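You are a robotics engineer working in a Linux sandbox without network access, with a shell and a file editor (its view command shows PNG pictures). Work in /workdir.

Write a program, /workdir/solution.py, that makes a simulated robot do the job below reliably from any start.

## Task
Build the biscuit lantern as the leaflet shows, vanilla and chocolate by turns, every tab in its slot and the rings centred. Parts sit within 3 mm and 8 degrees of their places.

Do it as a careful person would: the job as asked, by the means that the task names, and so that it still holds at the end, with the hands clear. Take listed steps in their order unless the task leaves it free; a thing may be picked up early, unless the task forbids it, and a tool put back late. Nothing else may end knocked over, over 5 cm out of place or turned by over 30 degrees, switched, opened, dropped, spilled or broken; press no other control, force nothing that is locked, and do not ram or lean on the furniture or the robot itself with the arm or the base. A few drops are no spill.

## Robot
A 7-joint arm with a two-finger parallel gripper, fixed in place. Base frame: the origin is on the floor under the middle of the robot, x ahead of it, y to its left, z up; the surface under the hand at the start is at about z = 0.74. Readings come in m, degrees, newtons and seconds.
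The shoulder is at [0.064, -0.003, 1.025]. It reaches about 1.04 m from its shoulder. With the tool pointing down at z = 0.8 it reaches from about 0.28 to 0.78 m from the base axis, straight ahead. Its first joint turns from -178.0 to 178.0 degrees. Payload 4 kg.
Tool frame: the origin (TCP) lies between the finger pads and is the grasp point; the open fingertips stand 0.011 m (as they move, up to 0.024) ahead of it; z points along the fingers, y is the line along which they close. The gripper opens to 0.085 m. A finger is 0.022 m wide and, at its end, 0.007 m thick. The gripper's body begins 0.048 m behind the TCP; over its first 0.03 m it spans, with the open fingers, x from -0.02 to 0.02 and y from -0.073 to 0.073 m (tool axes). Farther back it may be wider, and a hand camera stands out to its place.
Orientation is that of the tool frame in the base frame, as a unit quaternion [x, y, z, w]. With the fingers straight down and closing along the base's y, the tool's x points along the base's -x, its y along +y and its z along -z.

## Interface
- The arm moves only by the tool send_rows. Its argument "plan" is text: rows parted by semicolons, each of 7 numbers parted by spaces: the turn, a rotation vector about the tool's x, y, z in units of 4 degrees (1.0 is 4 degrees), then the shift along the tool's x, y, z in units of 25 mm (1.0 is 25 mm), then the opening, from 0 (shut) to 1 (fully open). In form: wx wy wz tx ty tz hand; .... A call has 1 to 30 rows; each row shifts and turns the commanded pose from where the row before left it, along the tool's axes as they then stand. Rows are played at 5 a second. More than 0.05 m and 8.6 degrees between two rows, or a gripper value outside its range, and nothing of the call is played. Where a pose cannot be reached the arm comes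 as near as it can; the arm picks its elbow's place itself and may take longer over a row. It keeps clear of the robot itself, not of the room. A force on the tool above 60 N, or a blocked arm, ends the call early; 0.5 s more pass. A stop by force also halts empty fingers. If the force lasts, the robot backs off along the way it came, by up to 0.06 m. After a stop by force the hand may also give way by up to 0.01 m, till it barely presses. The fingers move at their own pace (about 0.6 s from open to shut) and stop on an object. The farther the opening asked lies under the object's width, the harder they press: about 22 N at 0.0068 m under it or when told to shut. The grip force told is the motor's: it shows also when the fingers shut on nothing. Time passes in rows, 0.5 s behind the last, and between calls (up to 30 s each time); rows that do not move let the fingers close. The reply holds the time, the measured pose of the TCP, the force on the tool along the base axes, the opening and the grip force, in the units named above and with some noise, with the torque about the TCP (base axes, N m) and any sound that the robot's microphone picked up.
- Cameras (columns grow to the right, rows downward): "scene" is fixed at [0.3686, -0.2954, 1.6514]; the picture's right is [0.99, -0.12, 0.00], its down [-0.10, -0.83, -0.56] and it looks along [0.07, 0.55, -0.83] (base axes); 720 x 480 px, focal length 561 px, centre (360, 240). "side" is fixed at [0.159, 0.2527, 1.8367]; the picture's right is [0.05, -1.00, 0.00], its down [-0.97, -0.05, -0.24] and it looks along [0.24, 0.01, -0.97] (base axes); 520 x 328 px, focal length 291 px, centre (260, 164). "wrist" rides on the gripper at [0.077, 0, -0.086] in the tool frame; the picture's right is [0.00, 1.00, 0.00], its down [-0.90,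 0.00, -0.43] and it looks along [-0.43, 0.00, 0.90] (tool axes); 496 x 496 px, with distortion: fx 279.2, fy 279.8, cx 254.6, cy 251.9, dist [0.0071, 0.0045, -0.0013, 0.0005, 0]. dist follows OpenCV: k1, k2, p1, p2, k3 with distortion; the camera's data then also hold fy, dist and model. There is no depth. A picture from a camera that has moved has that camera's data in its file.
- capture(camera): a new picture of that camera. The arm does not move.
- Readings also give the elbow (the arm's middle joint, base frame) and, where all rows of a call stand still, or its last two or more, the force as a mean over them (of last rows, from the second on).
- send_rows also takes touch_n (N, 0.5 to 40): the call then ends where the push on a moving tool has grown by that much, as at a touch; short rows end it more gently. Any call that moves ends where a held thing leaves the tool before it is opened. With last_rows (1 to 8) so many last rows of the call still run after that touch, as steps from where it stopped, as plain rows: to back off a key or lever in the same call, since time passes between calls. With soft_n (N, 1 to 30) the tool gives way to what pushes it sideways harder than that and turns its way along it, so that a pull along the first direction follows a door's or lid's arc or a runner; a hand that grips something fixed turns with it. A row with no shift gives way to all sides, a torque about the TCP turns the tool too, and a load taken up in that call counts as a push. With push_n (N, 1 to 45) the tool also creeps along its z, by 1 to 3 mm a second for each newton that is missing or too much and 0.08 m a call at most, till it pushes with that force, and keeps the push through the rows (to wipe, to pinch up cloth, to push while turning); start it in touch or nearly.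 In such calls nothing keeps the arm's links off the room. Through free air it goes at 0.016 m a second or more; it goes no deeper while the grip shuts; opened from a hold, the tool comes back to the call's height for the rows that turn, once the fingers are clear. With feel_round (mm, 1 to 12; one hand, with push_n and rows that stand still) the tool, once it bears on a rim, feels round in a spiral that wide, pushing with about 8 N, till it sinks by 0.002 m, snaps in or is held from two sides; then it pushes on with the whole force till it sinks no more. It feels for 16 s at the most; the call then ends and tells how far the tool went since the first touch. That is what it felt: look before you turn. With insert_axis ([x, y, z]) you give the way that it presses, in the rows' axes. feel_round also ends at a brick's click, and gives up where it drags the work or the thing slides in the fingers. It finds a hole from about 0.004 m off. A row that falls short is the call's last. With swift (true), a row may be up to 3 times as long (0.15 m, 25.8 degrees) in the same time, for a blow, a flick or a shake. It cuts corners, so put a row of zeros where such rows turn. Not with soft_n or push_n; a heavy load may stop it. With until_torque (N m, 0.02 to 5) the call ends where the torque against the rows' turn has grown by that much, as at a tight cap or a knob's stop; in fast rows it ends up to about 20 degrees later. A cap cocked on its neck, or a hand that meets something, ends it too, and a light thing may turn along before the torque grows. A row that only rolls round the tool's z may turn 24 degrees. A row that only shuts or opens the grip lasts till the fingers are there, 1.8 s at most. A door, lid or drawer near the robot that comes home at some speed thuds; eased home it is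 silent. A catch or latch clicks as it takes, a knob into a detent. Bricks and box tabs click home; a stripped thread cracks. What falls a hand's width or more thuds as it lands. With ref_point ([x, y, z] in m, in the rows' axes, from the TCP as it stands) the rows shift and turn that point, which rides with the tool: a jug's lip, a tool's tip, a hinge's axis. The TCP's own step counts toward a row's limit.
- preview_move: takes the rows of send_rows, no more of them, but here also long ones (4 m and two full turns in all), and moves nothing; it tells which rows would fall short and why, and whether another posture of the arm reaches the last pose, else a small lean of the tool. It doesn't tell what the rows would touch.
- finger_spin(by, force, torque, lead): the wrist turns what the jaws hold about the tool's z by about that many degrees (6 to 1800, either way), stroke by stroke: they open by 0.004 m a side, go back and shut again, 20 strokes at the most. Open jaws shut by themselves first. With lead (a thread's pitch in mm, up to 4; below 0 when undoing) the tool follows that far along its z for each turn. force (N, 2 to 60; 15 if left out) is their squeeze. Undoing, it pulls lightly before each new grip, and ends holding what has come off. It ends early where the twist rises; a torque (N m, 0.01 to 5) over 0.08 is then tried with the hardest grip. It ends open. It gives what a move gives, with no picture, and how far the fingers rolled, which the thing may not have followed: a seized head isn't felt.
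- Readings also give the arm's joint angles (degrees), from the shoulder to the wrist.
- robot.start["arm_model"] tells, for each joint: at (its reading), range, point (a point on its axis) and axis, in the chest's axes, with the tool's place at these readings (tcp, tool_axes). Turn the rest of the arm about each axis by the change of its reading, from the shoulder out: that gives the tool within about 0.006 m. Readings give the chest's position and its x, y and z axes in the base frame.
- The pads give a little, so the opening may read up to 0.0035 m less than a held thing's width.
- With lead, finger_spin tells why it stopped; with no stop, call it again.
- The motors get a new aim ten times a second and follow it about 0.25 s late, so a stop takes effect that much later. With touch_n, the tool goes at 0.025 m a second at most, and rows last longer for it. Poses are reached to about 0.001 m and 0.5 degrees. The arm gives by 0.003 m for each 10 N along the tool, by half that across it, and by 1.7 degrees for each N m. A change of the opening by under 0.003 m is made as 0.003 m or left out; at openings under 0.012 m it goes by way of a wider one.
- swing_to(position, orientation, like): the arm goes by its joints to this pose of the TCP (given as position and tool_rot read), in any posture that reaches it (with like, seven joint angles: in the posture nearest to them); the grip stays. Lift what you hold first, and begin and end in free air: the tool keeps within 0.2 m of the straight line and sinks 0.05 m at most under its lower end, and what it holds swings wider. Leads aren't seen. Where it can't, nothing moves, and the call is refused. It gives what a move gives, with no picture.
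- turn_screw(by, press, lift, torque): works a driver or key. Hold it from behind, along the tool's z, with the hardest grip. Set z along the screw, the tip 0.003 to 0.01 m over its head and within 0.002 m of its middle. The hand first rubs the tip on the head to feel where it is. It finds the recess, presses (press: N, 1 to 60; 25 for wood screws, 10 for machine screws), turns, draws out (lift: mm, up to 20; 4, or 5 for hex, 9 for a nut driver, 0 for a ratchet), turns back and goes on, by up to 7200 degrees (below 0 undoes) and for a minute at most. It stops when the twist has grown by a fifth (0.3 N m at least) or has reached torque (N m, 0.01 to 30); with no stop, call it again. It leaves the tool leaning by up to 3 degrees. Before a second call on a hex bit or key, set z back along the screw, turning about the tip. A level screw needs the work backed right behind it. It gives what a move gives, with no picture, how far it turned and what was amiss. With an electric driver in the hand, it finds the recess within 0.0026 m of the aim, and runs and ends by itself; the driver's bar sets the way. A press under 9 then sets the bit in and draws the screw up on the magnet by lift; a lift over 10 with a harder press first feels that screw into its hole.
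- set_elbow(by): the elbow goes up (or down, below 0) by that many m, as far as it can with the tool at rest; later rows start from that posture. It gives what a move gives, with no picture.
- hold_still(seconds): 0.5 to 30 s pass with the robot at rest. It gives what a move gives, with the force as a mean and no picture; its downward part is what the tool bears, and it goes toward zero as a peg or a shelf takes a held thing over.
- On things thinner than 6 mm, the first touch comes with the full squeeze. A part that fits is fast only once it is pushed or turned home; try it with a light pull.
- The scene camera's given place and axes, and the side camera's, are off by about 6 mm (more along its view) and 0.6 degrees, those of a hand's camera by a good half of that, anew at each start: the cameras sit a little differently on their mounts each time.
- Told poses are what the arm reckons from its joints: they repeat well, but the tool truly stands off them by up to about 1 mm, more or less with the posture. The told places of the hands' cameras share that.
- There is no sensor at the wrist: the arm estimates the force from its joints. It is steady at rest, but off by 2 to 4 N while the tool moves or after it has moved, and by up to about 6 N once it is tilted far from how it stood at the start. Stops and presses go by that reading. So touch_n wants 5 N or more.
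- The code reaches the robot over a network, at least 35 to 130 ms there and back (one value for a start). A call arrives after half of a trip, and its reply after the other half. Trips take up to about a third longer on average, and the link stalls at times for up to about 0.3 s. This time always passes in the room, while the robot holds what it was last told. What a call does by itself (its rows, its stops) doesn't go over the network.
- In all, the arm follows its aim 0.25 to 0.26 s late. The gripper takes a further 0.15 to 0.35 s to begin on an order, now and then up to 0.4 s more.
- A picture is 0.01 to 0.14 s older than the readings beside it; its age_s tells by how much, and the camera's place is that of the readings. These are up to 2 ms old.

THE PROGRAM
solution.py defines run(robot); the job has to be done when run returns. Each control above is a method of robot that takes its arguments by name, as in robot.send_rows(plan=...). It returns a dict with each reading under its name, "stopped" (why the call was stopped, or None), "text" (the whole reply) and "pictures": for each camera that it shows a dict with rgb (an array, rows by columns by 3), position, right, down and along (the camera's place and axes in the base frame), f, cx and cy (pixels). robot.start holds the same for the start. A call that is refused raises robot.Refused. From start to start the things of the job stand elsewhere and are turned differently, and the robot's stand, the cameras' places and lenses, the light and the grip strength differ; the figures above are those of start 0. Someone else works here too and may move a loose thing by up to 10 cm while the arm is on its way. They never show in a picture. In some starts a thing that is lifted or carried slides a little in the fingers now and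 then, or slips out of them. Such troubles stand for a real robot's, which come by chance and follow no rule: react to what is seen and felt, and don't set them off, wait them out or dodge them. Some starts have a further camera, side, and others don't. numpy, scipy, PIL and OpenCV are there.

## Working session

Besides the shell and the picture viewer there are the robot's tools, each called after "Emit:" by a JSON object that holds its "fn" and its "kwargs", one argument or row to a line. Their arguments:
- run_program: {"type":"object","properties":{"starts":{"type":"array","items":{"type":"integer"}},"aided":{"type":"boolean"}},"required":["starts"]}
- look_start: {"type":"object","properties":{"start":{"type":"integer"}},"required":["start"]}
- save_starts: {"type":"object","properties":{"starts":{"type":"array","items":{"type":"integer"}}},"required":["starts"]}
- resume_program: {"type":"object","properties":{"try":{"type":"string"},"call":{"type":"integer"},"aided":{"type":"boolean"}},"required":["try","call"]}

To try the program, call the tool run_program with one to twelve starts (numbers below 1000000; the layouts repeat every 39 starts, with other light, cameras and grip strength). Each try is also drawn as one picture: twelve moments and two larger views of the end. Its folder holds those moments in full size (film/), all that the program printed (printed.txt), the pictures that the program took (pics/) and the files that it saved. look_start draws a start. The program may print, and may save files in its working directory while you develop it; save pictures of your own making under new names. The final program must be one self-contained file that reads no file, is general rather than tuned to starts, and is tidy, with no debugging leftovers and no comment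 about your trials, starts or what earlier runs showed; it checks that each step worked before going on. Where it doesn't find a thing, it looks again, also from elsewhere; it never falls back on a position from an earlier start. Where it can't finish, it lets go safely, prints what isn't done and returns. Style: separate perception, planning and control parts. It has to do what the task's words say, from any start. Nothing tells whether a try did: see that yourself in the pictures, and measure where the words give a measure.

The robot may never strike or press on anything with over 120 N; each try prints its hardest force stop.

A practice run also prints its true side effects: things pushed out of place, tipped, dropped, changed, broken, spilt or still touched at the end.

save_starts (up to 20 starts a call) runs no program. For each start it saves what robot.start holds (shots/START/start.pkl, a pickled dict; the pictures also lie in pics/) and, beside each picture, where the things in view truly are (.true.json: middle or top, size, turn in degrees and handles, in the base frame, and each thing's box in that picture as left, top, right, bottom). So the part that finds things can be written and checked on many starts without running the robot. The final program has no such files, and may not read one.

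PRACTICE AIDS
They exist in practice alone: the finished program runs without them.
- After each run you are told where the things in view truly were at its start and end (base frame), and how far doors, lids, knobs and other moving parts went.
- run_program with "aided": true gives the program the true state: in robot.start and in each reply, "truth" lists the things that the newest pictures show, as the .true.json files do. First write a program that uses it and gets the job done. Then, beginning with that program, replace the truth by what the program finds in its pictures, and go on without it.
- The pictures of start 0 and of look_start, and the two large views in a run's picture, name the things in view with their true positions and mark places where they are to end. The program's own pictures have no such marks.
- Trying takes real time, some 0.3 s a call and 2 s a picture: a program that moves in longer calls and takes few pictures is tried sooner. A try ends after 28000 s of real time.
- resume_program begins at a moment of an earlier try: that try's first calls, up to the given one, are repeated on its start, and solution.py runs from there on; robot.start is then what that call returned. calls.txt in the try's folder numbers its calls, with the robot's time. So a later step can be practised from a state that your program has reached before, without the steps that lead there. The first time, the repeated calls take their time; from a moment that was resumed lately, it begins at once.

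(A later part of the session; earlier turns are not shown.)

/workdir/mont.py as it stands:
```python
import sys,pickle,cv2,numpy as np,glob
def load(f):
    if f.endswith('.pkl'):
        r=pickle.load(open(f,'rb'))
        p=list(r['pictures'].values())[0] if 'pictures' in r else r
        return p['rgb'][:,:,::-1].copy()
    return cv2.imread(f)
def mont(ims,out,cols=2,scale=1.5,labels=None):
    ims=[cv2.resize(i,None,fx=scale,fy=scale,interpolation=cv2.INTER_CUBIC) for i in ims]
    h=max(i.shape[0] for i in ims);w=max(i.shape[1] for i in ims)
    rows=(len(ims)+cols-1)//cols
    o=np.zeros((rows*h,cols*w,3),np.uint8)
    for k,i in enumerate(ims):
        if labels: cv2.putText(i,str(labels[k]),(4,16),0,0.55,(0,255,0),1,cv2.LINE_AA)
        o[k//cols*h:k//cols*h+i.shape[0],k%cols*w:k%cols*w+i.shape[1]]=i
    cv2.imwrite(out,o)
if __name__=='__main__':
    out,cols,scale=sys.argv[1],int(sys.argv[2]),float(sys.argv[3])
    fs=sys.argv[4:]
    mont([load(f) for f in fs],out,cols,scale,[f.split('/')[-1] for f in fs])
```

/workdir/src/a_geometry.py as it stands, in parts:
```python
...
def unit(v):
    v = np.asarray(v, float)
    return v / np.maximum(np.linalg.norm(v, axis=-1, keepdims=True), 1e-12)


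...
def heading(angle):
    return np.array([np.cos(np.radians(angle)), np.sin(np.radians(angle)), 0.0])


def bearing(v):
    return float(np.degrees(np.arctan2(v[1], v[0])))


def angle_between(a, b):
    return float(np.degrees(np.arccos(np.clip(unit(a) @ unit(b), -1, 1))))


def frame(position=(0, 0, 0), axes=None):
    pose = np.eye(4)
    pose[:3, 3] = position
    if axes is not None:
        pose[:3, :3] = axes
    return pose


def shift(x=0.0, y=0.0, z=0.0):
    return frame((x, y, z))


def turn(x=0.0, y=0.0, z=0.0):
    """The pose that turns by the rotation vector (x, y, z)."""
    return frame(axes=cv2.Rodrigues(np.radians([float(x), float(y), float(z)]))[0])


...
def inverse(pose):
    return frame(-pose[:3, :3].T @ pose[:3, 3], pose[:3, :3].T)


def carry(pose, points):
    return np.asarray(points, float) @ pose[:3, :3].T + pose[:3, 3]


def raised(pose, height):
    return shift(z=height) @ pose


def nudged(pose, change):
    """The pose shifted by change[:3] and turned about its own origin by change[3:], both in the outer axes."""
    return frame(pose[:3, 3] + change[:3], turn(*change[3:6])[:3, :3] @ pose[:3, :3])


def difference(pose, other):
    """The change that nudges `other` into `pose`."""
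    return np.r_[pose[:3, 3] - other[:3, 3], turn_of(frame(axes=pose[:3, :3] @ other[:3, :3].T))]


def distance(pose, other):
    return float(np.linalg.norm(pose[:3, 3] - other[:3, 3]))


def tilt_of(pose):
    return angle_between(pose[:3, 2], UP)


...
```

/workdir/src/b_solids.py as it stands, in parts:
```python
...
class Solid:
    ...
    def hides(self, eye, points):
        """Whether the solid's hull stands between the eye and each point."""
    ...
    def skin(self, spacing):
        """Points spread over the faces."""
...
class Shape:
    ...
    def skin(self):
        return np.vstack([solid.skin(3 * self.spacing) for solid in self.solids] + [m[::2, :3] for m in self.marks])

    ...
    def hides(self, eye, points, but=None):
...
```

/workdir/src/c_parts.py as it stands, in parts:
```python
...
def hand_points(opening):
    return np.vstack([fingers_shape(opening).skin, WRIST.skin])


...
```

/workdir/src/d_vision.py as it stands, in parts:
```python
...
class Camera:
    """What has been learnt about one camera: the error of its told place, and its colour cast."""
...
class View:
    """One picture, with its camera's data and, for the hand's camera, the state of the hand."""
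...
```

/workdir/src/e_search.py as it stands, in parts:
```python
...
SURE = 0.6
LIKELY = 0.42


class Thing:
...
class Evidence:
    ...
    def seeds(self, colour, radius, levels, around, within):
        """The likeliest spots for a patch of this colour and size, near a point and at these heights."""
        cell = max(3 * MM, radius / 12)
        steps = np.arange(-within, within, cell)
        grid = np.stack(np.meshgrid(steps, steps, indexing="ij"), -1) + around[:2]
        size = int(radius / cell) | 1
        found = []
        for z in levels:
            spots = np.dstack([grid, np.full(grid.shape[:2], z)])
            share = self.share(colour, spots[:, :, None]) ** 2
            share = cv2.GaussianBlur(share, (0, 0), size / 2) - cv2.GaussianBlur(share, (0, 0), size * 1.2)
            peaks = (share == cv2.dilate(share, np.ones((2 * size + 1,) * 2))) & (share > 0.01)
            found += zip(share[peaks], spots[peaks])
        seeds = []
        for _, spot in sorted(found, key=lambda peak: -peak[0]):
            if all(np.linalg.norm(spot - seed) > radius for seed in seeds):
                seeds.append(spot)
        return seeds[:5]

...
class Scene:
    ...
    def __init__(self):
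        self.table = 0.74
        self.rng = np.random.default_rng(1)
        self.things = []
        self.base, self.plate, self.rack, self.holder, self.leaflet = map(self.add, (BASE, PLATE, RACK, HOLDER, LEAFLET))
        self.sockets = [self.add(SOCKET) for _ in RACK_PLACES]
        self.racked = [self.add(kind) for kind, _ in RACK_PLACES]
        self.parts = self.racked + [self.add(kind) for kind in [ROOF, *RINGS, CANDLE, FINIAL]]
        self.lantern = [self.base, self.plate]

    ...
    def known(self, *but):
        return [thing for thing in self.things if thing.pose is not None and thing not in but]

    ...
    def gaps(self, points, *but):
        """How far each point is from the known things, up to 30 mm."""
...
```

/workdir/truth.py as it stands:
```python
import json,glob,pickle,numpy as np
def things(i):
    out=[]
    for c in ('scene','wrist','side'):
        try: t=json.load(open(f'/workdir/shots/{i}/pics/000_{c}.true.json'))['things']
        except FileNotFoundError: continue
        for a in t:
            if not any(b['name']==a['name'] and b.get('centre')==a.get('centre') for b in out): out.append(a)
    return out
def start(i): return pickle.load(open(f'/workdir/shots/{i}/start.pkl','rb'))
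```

```bash
cd /workdir; python3 - <<'E'
s=open('src/e_search.py').read()
s=s.replace('''            found += zip(share[peaks], spots[peaks])
''','''            peaks &= (np.hypot(*np.meshgrid(steps, steps)) < within) & (np.linalg.norm(grid, axis=2) > ROBOT_RADIUS)
            found += zip(share[peaks], spots[peaks])
''')
s=s.replace("LIKELY = 0.42\n","LIKELY = 0.42\nROBOT_RADIUS = 0.17\n")
s=s.replace("[ROOF, *RINGS, CANDLE, FINIAL]]","[ROOF, FINIAL, CANDLE, *RINGS]]")
open('src/e_search.py','w').write(s)
E
cat > src/f_planning.py <<'E'
# ======================================================================================================================
# Planning
# ======================================================================================================================

NEVER = float("inf")
HOVER = 42 * MM


def backed(tool, length):
    return tool @ shift(z=-length)


def pointing_down(position, yaw, tilt=0.0):
    """The tool at this position with its fingers down and its camera looking towards `yaw`."""
    return frame(position) @ turn(z=yaw) @ turn(y=180 - tilt)


def cheapest(options, bound, rest):
    """The option with the least bound + rest, and that sum. The rest, which is never negative, is slow to reckon."""
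    best, least = None, NEVER
    for cost, option in sorted(((bound(option), option) for option in options), key=lambda pair: pair[0]):
        if cost >= least:
            break
        cost += rest(option)
        if cost < least:
            best, least = option, cost
    return best, least


class Kinematics:
    """The arm's postures, with the elbow straight above the line from shoulder to wrist."""

    EASY = np.array([[-150, 150], [-90, 90], [-1, 1], [36, 128], [-70, 70], [28, 100], [-125, 125]])
    LIMIT = np.array([[-172, 172], [-115, 115], [-2, 2], [14, 142], [-125, 125], [10, 113], [-163, 163]])

    def __init__(self, start):
        model = start["arm_model"]
        points = np.array(model["point"])
        shoulder = np.r_[points[0, :2], points[1, 2]]
        self.upper, self.fore, self.hand = np.linalg.norm(np.diff([shoulder, points[3], points[5], model["tcp"]], axis=0), axis=1)
        self.shoulder = shoulder + start["chest position"]

    def posture(self, tool):
        reach = tool[:3, 3] - self.hand * tool[:3, 2] - self.shoulder
        elbow = np.arccos(np.clip((reach @ reach - self.upper ** 2 - self.fore ** 2) / (2 * self.upper * self.fore), -1, 1))
        pan = np.arctan2(reach[1], reach[0])
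        lift = np.arctan2(np.hypot(*reach[:2]), reach[2])
        lift -= np.arctan2(self.fore * np.sin(elbow), self.upper + self.fore * np.cos(elbow))
        wrist = (turn(z=np.degrees(pan)) @ turn(y=np.degrees(lift + elbow)))[:3, :3].T @ tool[:3, :3]
        return np.degrees([pan, lift, 0, elbow, -np.arctan2(wrist[1, 2], wrist[0, 2]), np.arccos(np.clip(wrist[2, 2], -1, 1)),
                           np.arctan2(wrist[2, 1], wrist[2, 0])])

    def tool(self, angles):
        upper = frame(self.shoulder) @ turn(z=angles[0]) @ turn(y=angles[1]) @ shift(z=self.upper) @ turn(z=-angles[2])
        fore = upper @ turn(y=angles[3]) @ shift(z=self.fore) @ turn(z=-angles[4])
        return fore @ turn(y=angles[5]) @ shift(z=self.hand) @ turn(z=180 - angles[6])

    def strain(self, *tools):
        """How near the worst of these poses takes the joints to their limits: 0 when all are at ease."""
        angles = np.array([self.posture(tool) for tool in tools])
        excess = ((angles[..., None] - self.EASY) / (self.LIMIT - self.EASY)).max(-1).clip(0).max(0)
        return NEVER if excess.max() > 1 else 3 * float(excess @ excess)

    def around(self, azimuth, radius, height):
        return np.r_[(self.shoulder + radius * heading(azimuth))[:2], height]

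    def azimuth(self, point):
        return bearing(point - self.shoulder)


class Seat:
    """Where a part is to go: a pose on a host, and the things by which the camera finds that pose."""

    def __init__(self, kind, host, local, landmarks=()):
        self.kind = kind
        self.host = host
        self.local = local
        self.landmarks = [host, *landmarks]
        self.part = None

    @property
    def pose(self):
        return self.host.pose @ self.local


class Move:
    """A way to take a part to a seat: the grip, and which of the part's like turns it is taken and set down in."""

    def __init__(self, part, seat, grip, taken, set_down, cost):
        self.part = part
        self.seat = seat
        self.grip = grip
        self.taken = taken
        self.set_down = set_down
        self.cost = cost

    @property
    def pick(self):
        return self.part.pose @ self.taken @ self.grip.tool

    @property
    def goal(self):
        return self.seat.pose @ self.set_down


class Planner:
    """Chooses grips, routes and viewpoints that the arm can reach and that keep the hand clear of the known things."""

    def __init__(self, scene, kinematics, eye):
        self.scene = scene
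        self.kinematics = kinematics
        self.eye = eye

    def room(self, points, floor, *but):
        return min(self.scene.gaps(points, *but).min(), points[:, 2].min() - floor)

    def crowding(self, tool, opening, floor, part):
        """The cost of the hand's nearness to other things, at this pose and on the straight way there."""
        points = hand_points(opening)
        room = self.room(carry(tool, points), floor, part)
        if room > 0.8 * MM:
            above = [self.room(carry(backed(tool, length), points[::3]), floor, part) for length in (HOVER / 2, HOVER)]
            room = min(room, *above)
        return NEVER if room < 0.8 * MM else 4 * max(0.0, 1 - room / (6 * MM)) ** 2 + max(0.0, 1 - room / (15 * MM))

    def hidden(self, tool, points, *but):
        """The share of the points that the known things hide from the hand's camera."""
        eye, hidden = carry(tool, self.eye), np.zeros(len(points), bool)
        for thing in self.scene.known(*but):
            if np.linalg.norm(thing.middle - points[0]) < thing.shape.radius + 0.1:
                back = inverse(thing.pose)
                hidden |= thing.shape.hides(carry(back, eye), carry(back, points))
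        return hidden.mean()

    # Grips

    def take(self, part, grip, failed):
        """The best like turn in which to take the part with this grip, and its cost."""
        floor = np.clip(part.foot - 0.5 * MM, self.scene.table, self.scene.table + TRAY_HEIGHT)

        def tool(alike):
            return part.pose @ alike @ grip.tool

        def bound(alike):
            pose = tool(alike)
            lean = 180 - tilt_of(pose)
            again = sum(4 * abs(pose[:3, 1] @ other[:3, 1]) ** 8 * (pose[:3, 2] @ other[:3, 2]) ** 8 for other in failed)
            return NEVER if lean > 62 else lean / 50 + again + self.kinematics.strain(pose, backed(pose, HOVER), raised(pose, HOVER))

        return cheapest(part.kind.alike, bound, lambda alike: self.crowding(tool(alike), grip.approach_opening, floor, part))

    def set_down(self, part, seat, held, opening):
        """The best like turn in which to seat the part, with the tool at `held` in the part's axes, and its cost."""
        rise = self.entry(part, seat.pose)

        def bound(alike):
            pose = seat.pose @ alike @ held
            return (180 - tilt_of(pose)) / 25 + self.kinematics.strain(pose, backed(pose, HOVER), raised(pose, rise))

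        def rest(alike):
            pose = seat.pose @ alike @ held
            cost = self.crowding(pose, opening, self.scene.table, part)
            lift = part.kind.depth + 3 * MM
            points = carry(raised(seat.pose, lift), part.shape.corners)
            return cost if cost == NEVER else cost + 3 * self.hidden(raised(pose, lift), points, part)

        return cheapest(part.kind.alike, bound, rest)

    def move(self, part, seat, failed=()):
        """The best way to take the part straight to the seat, or None. `failed` lists tool poses that did not work."""
        best = None
        for grip in sorted(part.kind.grips, key=lambda grip: grip.cost + (180 - tilt_of(grip.tool)) / 25):
            limit = NEVER if best is None else best.cost
            if grip.cost + (180 - tilt_of(grip.tool)) / 25 >= limit:
                break
            taken, cost = self.take(part, grip, failed)
            if grip.cost + cost < limit:
                set_down, more = self.set_down(part, seat, grip.tool, grip.release_opening)
                if grip.cost + cost + more < limit:
                    best = Move(part, seat, grip, taken, set_down, grip.cost + cost + more)
        return best

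    def entry(self, part, goal):
        """How far above its goal a part is clear of everything, so that it can come straight down from there."""
        points = carry(goal, part.shape.skin[::3])
        rises = np.arange(part.kind.depth + 25 * MM, 0.14, 5 * MM)
        return next((rise for rise in rises if self.scene.gaps(points + rise * UP, part).min() > 14 * MM), rises[-1])

    # Routes

    def perch(self, tool, height):
        """A pose that far above the given one, drawn in and leaning where the arm would not reach otherwise."""
        outward = heading(self.kinematics.azimuth(tool[:3, 3]))
        poses = [nudged(tool, np.r_[height * UP - pull * outward, lean * np.cross(outward, UP)])
                 for pull, lean in ((0, 0), (0.01, 6), (0.02, 12), (0.04, 18), (0.08, 24))]
        return next((pose for pose in poses if self.kinematics.strain(pose) < 5), None)

    def free(self, start, end, points, but):
        """Whether a swing between two postures keeps the points (tool axes) clear, and high over what is not known."""
        ends = [self.kinematics.tool(angles) for angles in (start, end)]
        count = int(max(distance(*ends) / (12 * MM), np.abs(end - start).max() / 4)) + 2
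        rooms = [self.scene.gaps(carry(tool, points), *but).min() for tool in ends]
        lows = [carry(tool, points)[:, 2].min() for tool in ends]
        for share in np.linspace(0, 1, count)[1:-1]:
            tool = self.kinematics.tool(start + share * (end - start))
            moved = carry(tool, points)
            gone = np.array([distance(tool, other) for other in ends])
            if moved[:, 2].min() < min(self.scene.table + 0.09, *(lows + 0.3 * gone - 3 * MM)):
                return False
            if self.scene.gaps(moved, *but).min() < min(16 * MM, *(np.minimum(rooms, 0.7 * np.array(rooms)) + 0.08 * gone - MM)):
                return False
        return True

    def route(self, angles, goal, opening, load=None, in_hand=None):
        """The poses through which to swing to the goal, as low as is clear; None if there is no way."""
        points = hand_points(round(opening, 3))[::5]
        if load:
            points = np.vstack([points, carry(in_hand, load.shape.skin[::4])])
        heights = (0, 0.03, 0.06, 0.09, 0.13, 0.18, 0.24)
        ups = [(h, self.perch(self.kinematics.tool(angles), h)) for h in heights[1:]]
        downs = [(h, self.perch(goal, h)) for h in heights[1:]]
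        ups = [(0, None, angles)] + [(h + 0.05, pose, self.kinematics.posture(pose)) for h, pose in ups if pose is not None]
        end = self.kinematics.posture(goal)
        downs = [(0, None, end)] + [(h + 0.05, pose, self.kinematics.posture(pose)) for h, pose in downs if pose is not None]
        free = functools.cache(lambda a, b: a == b or self.free(np.array(a), np.array(b), points, [load]))
        for up, down in sorted(itertools.product(ups, downs), key=lambda pair: pair[0][0] + pair[1][0]):
            first, second, third, last = map(tuple, (angles, up[2], down[2], end))
            if free(first, second) and free(third, last) and free(second, third):
                return [pose for pose in (up[1], down[1], goal) if pose is not None]
        return None

    # Viewpoints

    def open_air(self, tool, opening):
        room = self.room(carry(tool, hand_points(round(opening, 3))[::4]), self.scene.table + 0.04)
        return NEVER if room < 15 * MM else 2 * max(0.0, 1 - room / (30 * MM))

    def fan(self, azimuth, spread_):
        """High poses from which the camera sees the table on both sides of this azimuth, going there and back."""
        azimuths = np.clip(azimuth + np.arange(-spread_, spread_ + 1, 27), -165, 165)
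        stops = [(a, a + 90) for a in azimuths - 4] + [(a, a - 90) for a in azimuths[::-1] + 4]
        return [pointing_down(self.kinematics.around(a, 0.52, self.scene.table + 0.32), yaw) for a, yaw in stops]

    def viewpoints(self, target, depth, tilts, angles, opening, *but):
        """One pose for each tilt from which the camera sees the target, each from another side."""
        chosen = []
        for tilt in tilts:
            def bound(tool):
                sight = unit(carry(tool, self.eye) - target)
                alike = sum(5 * np.exp(-(angle_between(sight, carry(other, self.eye) - target) / 22) ** 2)
                            + 2 * np.exp(-(angle_between(tool[:3, 0], other[:3, 0]) / 60) ** 2) for other in chosen)
                return self.kinematics.strain(tool) + alike + np.abs(self.kinematics.posture(tool) - angles).max() / 150

            options = [pointing_down(target, yaw, tilt) @ shift(-30 * MM, 0, -depth - more)
                       for yaw in range(0, 360, 20) for more in (0, 0.05, 0.1)]
            tool, _ = cheapest(options, lambda tool: bound(tool) + 25 * np.linalg.norm(tool[:3, 3] - target),
                               lambda tool: self.open_air(tool, opening) + 4 * self.hidden(tool, target[None], *but))
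            if tool is not None:
                chosen.append(tool)
                angles = self.kinematics.posture(tool)
        return chosen

    def lookout(self, pick, opening):
        """A pose behind and beside a grip from which to look at the part before coming near."""
        options = [(pick @ shift(ahead, aside, -back), 40 * abs(back - 0.09) + 20 * abs(abs(aside) - 0.045) + 20 * abs(ahead))
                   for back in (0.06, 0.09, 0.12) for aside in (-0.045, 0.045, -0.02, 0.02, 0) for ahead in (0, 0.03, -0.03)]
        best, _ = cheapest(options, lambda option: option[1] + self.kinematics.strain(option[0]) / 2,
                           lambda option: self.open_air(option[0], opening))
        return backed(pick, HOVER) if best is None else best[0]


E
cat > src/g_control.py <<'E'
# ======================================================================================================================
# Control
# ======================================================================================================================

class Mishap(Exception):
    """A step did not work; another attempt may."""


class Arm:
    """The robot's controls in terms of poses. `aim` is the commanded pose, from which rows count."""

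    ROW_SHIFT = 25 * MM
    ROW_TURN = 4.0
    TOUCH = 6.0

    def __init__(self, robot):
        self.robot = robot
        self.camera = Camera()
        self._read(robot.start)
        self.aim = self.pose
        self.asked = min(self.opening, FULL_OPENING)

    def _read(self, reply):
        self.pose = frame(reply["position"], Rotation.from_quat(reply["tool_rot"]).as_matrix())
        self.angles = np.array(reply["joint angles"], float)
        self.opening = reply["grip_width"]
        self.stopped = reply["stopped"]

    def _rows(self, goal, step, turn_step=5.0):
        change = difference(goal, self.aim)
        count = int(max(np.linalg.norm(change[:3]) / step, np.linalg.norm(change[3:]) / turn_step)) + 1
        rows = []
        for _ in range(count):
            back = self.aim[:3, :3].T / count
            rows.append(np.r_[back @ change[3:] / self.ROW_TURN, back @ change[:3] / self.ROW_SHIFT])
            self.aim = nudged(self.aim, change / count)
        return rows

    def _send(self, rows, **options):
        """Plays rows, and tells whether they ran to their end."""
        for first in range(0, len(rows), 30):
            plan = "; ".join(" ".join(f"{value:.5f}" for value in (*row, self.asked / FULL_OPENING))
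                             for row in rows[first:first + 30])
            self._read(self.robot.send_rows(plan=plan, **options))
            if self.stopped:
                break
        self._check_aim()
        return not self.stopped

    def _check_aim(self):
        off = difference(self.pose, self.aim)
        if self.stopped or np.linalg.norm(off[:3]) > 2.5 * MM or np.linalg.norm(off[3:]) > 1.5:
            self.aim = self.pose

    def swing(self, goal, posture):
        """Goes to the goal by the joints. Tells whether it arrived."""
        try:
            self._read(self.robot.swing_to(position=goal[:3, 3].tolist(), like=posture.tolist(),
                                           orientation=Rotation.from_matrix(goal[:3, :3]).as_quat().tolist()))
        except self.robot.Refused:
            return False
        self.aim = goal
        self._check_aim()
        return not self.stopped

    def line(self, goal, step=15 * MM):
        """Goes straight to the goal. Tells whether it arrived."""
        return self._send(self._rows(goal, step) + [np.zeros(6)])

    def feel(self, goal, slow, touch=TOUCH):
        """Goes straight to the goal, slowly over the last stretch, and stops at a touch. Tells whether it arrived."""
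        way = difference(goal, self.aim)
        length = np.linalg.norm(way[:3])
        rows = self._rows(nudged(self.aim, way * (1 - slow / length)), 4.5 * MM) if length > slow + 2 * MM else []
        return self._send(rows + self._rows(goal, 1.6 * MM), touch_n=touch)

    def settle(self, goal, gauge, tolerance, aside):
        """Brings the tool to the goal so that the pose `gauge`, which it has there, is met within the tolerances.

        The motors ignore very small steps, so each correction is made on the way back from a short swerve `aside`.
        """
        held = inverse(goal) @ gauge
        self.line(goal)
        for _ in range(6):
            error = gauge[:3, 3] - (self.pose @ held)[:3, 3]
            if self.stopped or np.linalg.norm(error @ gauge[:3, :2] / tolerance) < 1:
                break
            self.aim = frame(self.aim[:3, 3] + 0.4 * (self.pose[:3, 3] - self.aim[:3, 3]), self.aim[:3, :3])
            target = frame(self.pose[:3, 3] + error, self.aim[:3, :3])
            self._send(self._rows(shift(*aside) @ target, 0.02) + self._rows(target, 0.02) + [np.zeros(6)])
        return not self.stopped

    def grip(self, opening):
        self.asked = opening
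        self._send([np.zeros(6)])

    def look(self):
        return View(self.robot.capture(camera="wrist")["pictures"]["wrist"], self.camera, self.pose, self.opening)

    def overviews(self):
        """New pictures from the fixed cameras."""
        names = [name for name in self.robot.start["pictures"] if name != "wrist"]
        return [View(self.robot.capture(camera=name)["pictures"][name]) for name in names]


E
python3 - <<'E'
from dev import *
import truth
st=truth.start(0);K=Kinematics(st);print(K.shoulder,K.upper,K.fore,K.hand)
T=frame(st['position'],Rotation.from_quat(st['tool_rot']).as_matrix());print(K.posture(T),st['joint angles'],difference(K.tool(np.array(st['joint angles'])),T))
for i in range(3):
    P=pointing_down([.4,.2,.9],50*i,20)@turn(x=15);a=K.posture(P);print(a,difference(K.tool(a),P),K.strain(P),P[:3,2])
print(difference(K.tool(np.array([-26,-25,28,92,-61,57,0.])),np.eye(4))[:3])
for i in range(39):
    st=truth.start(i);K=Kinematics(st);T=frame(st['position'],Rotation.from_quat(st['tool_rot']).as_matrix());d=difference(K.tool(np.array(st['joint angles'])),T)
    if np.abs(d[:3]).max()>.002 or abs(st['joint angles'][2])>5: print(i,d,st['joint angles'],T[:3,3])
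print(len(hand_points(.023)))
E
```

```text
[0.06  0.    1.025] 0.42075729346025603 0.3144064407737221 0.30950042003202516
[ 51.449  17.031   0.     92.383  -0.076  70.496 128.576] [51.4, 17.0, 0.1, 92.4, -0.1, 70.5, 128.7] [ 0.001 -0.001  0.     0.004 -0.012 -0.029]
[ 49.687  21.961   0.    116.135  35.22   46.647 102.024] [-0.  0.  0.  0.  0. -0.] 0.0 [ 0.33  -0.259 -0.908]
[ 39.135  12.368   0.    131.759  39.907  17.406 151.807] [ 0.  0.  0.  0. -0. -0.] 2.748451007208424 [ 0.411  0.087 -0.908]
[ 17.031  14.189   0.    128.993 -44.074  25.203 -61.243] [ 0. -0.  0. -0.  0.  0.] 0.08751533819360116 [ 0.198  0.37  -0.908]
[ 0.375 -0.18   1.5  ]
1 [ 0.004  0.001 -0.002 -0.072  0.051  0.007] [21.0, 29.6, -20.4, 79.0, 10.3, 73.4, 138.2] [0.473 0.275 0.993]
3 [ 0.009  0.001 -0.004  0.066  0.023  0.06 ] [-13.4, 25.9, -47.6, 92.4, 20.0, 70.5, 142.0] [0.464 0.139 0.994]
4 [-0.003 -0.013 -0.009 -0.026  0.108  0.021] [120.8, -43.8, 79.0, 88.9, 43.4, 98.4, 142.0] [ 0.458 -0.046  1.074]
5 [ 0.012  0.001 -0.006  0.11   0.016 -0.107] [-26.8, 33.7, -65.1, 81.2, 30.3, 84.0, 142.5] [0.505 0.085 1.039]
7 [ 0.002  0.001 -0.     0.03   0.025 -0.019] [36.4, 18.9, -8.2, 92.6, 2.8, 68.7, 134.8] [0.374 0.288 0.999]
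10 [-0.006  0.     0.001 -0.014  0.003  0.022] [4.6, 13.9, 29.2, 91.1, -6.9, 76.8, -154.4] [ 0.443 -0.124  1.051]
11 [ 0.013 -0.001 -0.004  0.102 -0.033  0.012] [-32.6, 25.4, -64.3, 91.3, 23.2, 78.0, 145.6] [0.453 0.078 1.035]
14 [-0.003 -0.014 -0.008  0.086 -0.012 -0.027] [125.5, -43.1, 86.4, 97.1, 43.0, 87.2, 137.0] [ 0.46  -0.006  1.016]
15 [-0.009 -0.     0.004  0.087 -0.006 -0.073] [16.8, 28.0, 44.7, 84.4, -20.0, 75.8, -150.5] [ 0.523 -0.092  1.005]
16 [-0.008 -0.001  0.004  0.021 -0.032 -0.129] [16.8, 28.0, 42.6, 78.1, -18.8, 81.0, -154.7] [ 0.538 -0.075  1.034]
18 [-0.003  0.001  0.001  0.079 -0.012 -0.088] [-35.2, 28.4, 14.8, 79.9, -7.3, 72.6, -129.5] [ 0.417 -0.348  0.99 ]
19 [-0.002 -0.011 -0.009 -0.046 -0.004  0.045] [125.5, -50.9, 76.0, 94.9, 49.4, 97.6, 131.7] [ 0.46  -0.022  1.032]
20 [-0.007  0.001  0.002 -0.024 -0.006 -0.03 ] [-3.0, 13.7, 30.6, 87.5, -7.0, 80.7, -145.9] [ 0.423 -0.18   1.071]
21 [-0.004  0.001  0.001  0.019  0.062 -0.058] [-35.5, 28.4, 14.8, 79.9, -7.2, 72.6, -129.2] [ 0.416 -0.35   0.99 ]
22 [-0.007 -0.001  0.002  0.004  0.019 -0.156] [12.1, 14.8, 35.8, 93.2, -8.9, 74.9, -154.8] [ 0.447 -0.106  1.038]
25 [-0.008 -0.001  0.004  0.117  0.018 -0.017] [22.7, 30.2, 42.2, 84.9, -20.7, 72.9, -158.4] [ 0.543 -0.029  0.982]
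28 [-0.005  0.002  0.002  0.034 -0.019  0.09 ] [-11.7, 25.8, 29.3, 81.5, -12.8, 75.9, -138.6] [ 0.473 -0.241  1.016]
29 [ 0.01   0.001 -0.006 -0.009  0.063 -0.02 ] [-21.0, 35.7, -55.1, 78.9, 29.1, 80.1, 146.2] [0.537 0.084 1.009]
30 [ 0.002 -0.    -0.     0.067 -0.117 -0.035] [35.0, 26.5, -5.9, 74.2, 2.7, 79.3, 139.3] [0.446 0.31  1.034]
31 [ 0.012 -0.001 -0.007 -0.059  0.028 -0.048] [-40.3, 38.2, -69.7, 83.4, 35.8, 83.0, 150.4] [ 0.518 -0.014  1.015]
32 [ 0.008  0.002 -0.003 -0.013  0.113  0.085] [-3.8, 20.0, -40.2, 95.0, 13.6, 70.0, 140.7] [0.424 0.176 1.006]
33 [-0.002  0.     0.001  0.011 -0.005  0.017] [-38.0, 14.7, 6.5, 88.3, -1.7, 77.1, -135.2] [ 0.364 -0.281  1.051]
34 [ 0.002  0.001 -0.001 -0.024 -0.012 -0.018] [69.6, 18.0, -5.8, 81.0, 1.8, 81.0, 104.7] [0.182 0.422 1.067]
35 [ 0.009  0.001 -0.003  0.086 -0.036 -0.038] [-6.8, 20.3, -41.9, 94.9, 14.2, 70.2, 141.8] [0.429 0.165 1.007]
36 [-0.008  0.     0.005 -0.11   0.036  0.027] [9.7, 28.4, 42.9, 78.2, -19.1, 80.6, -147.1] [ 0.527 -0.135  1.03 ]
37 [ 0.007  0.001 -0.003 -0.035  0.105 -0.04 ] [4.9, 24.1, -33.1, 88.2, 13.6, 71.6, 140.2] [0.454 0.206 1.004]
38 [ 0.01  -0.    -0.003  0.024 -0.051 -0.024] [-15.0, 17.4, -46.6, 101.8, 13.7, 66.6, 144.2] [0.406 0.136 0.995]
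7323
```

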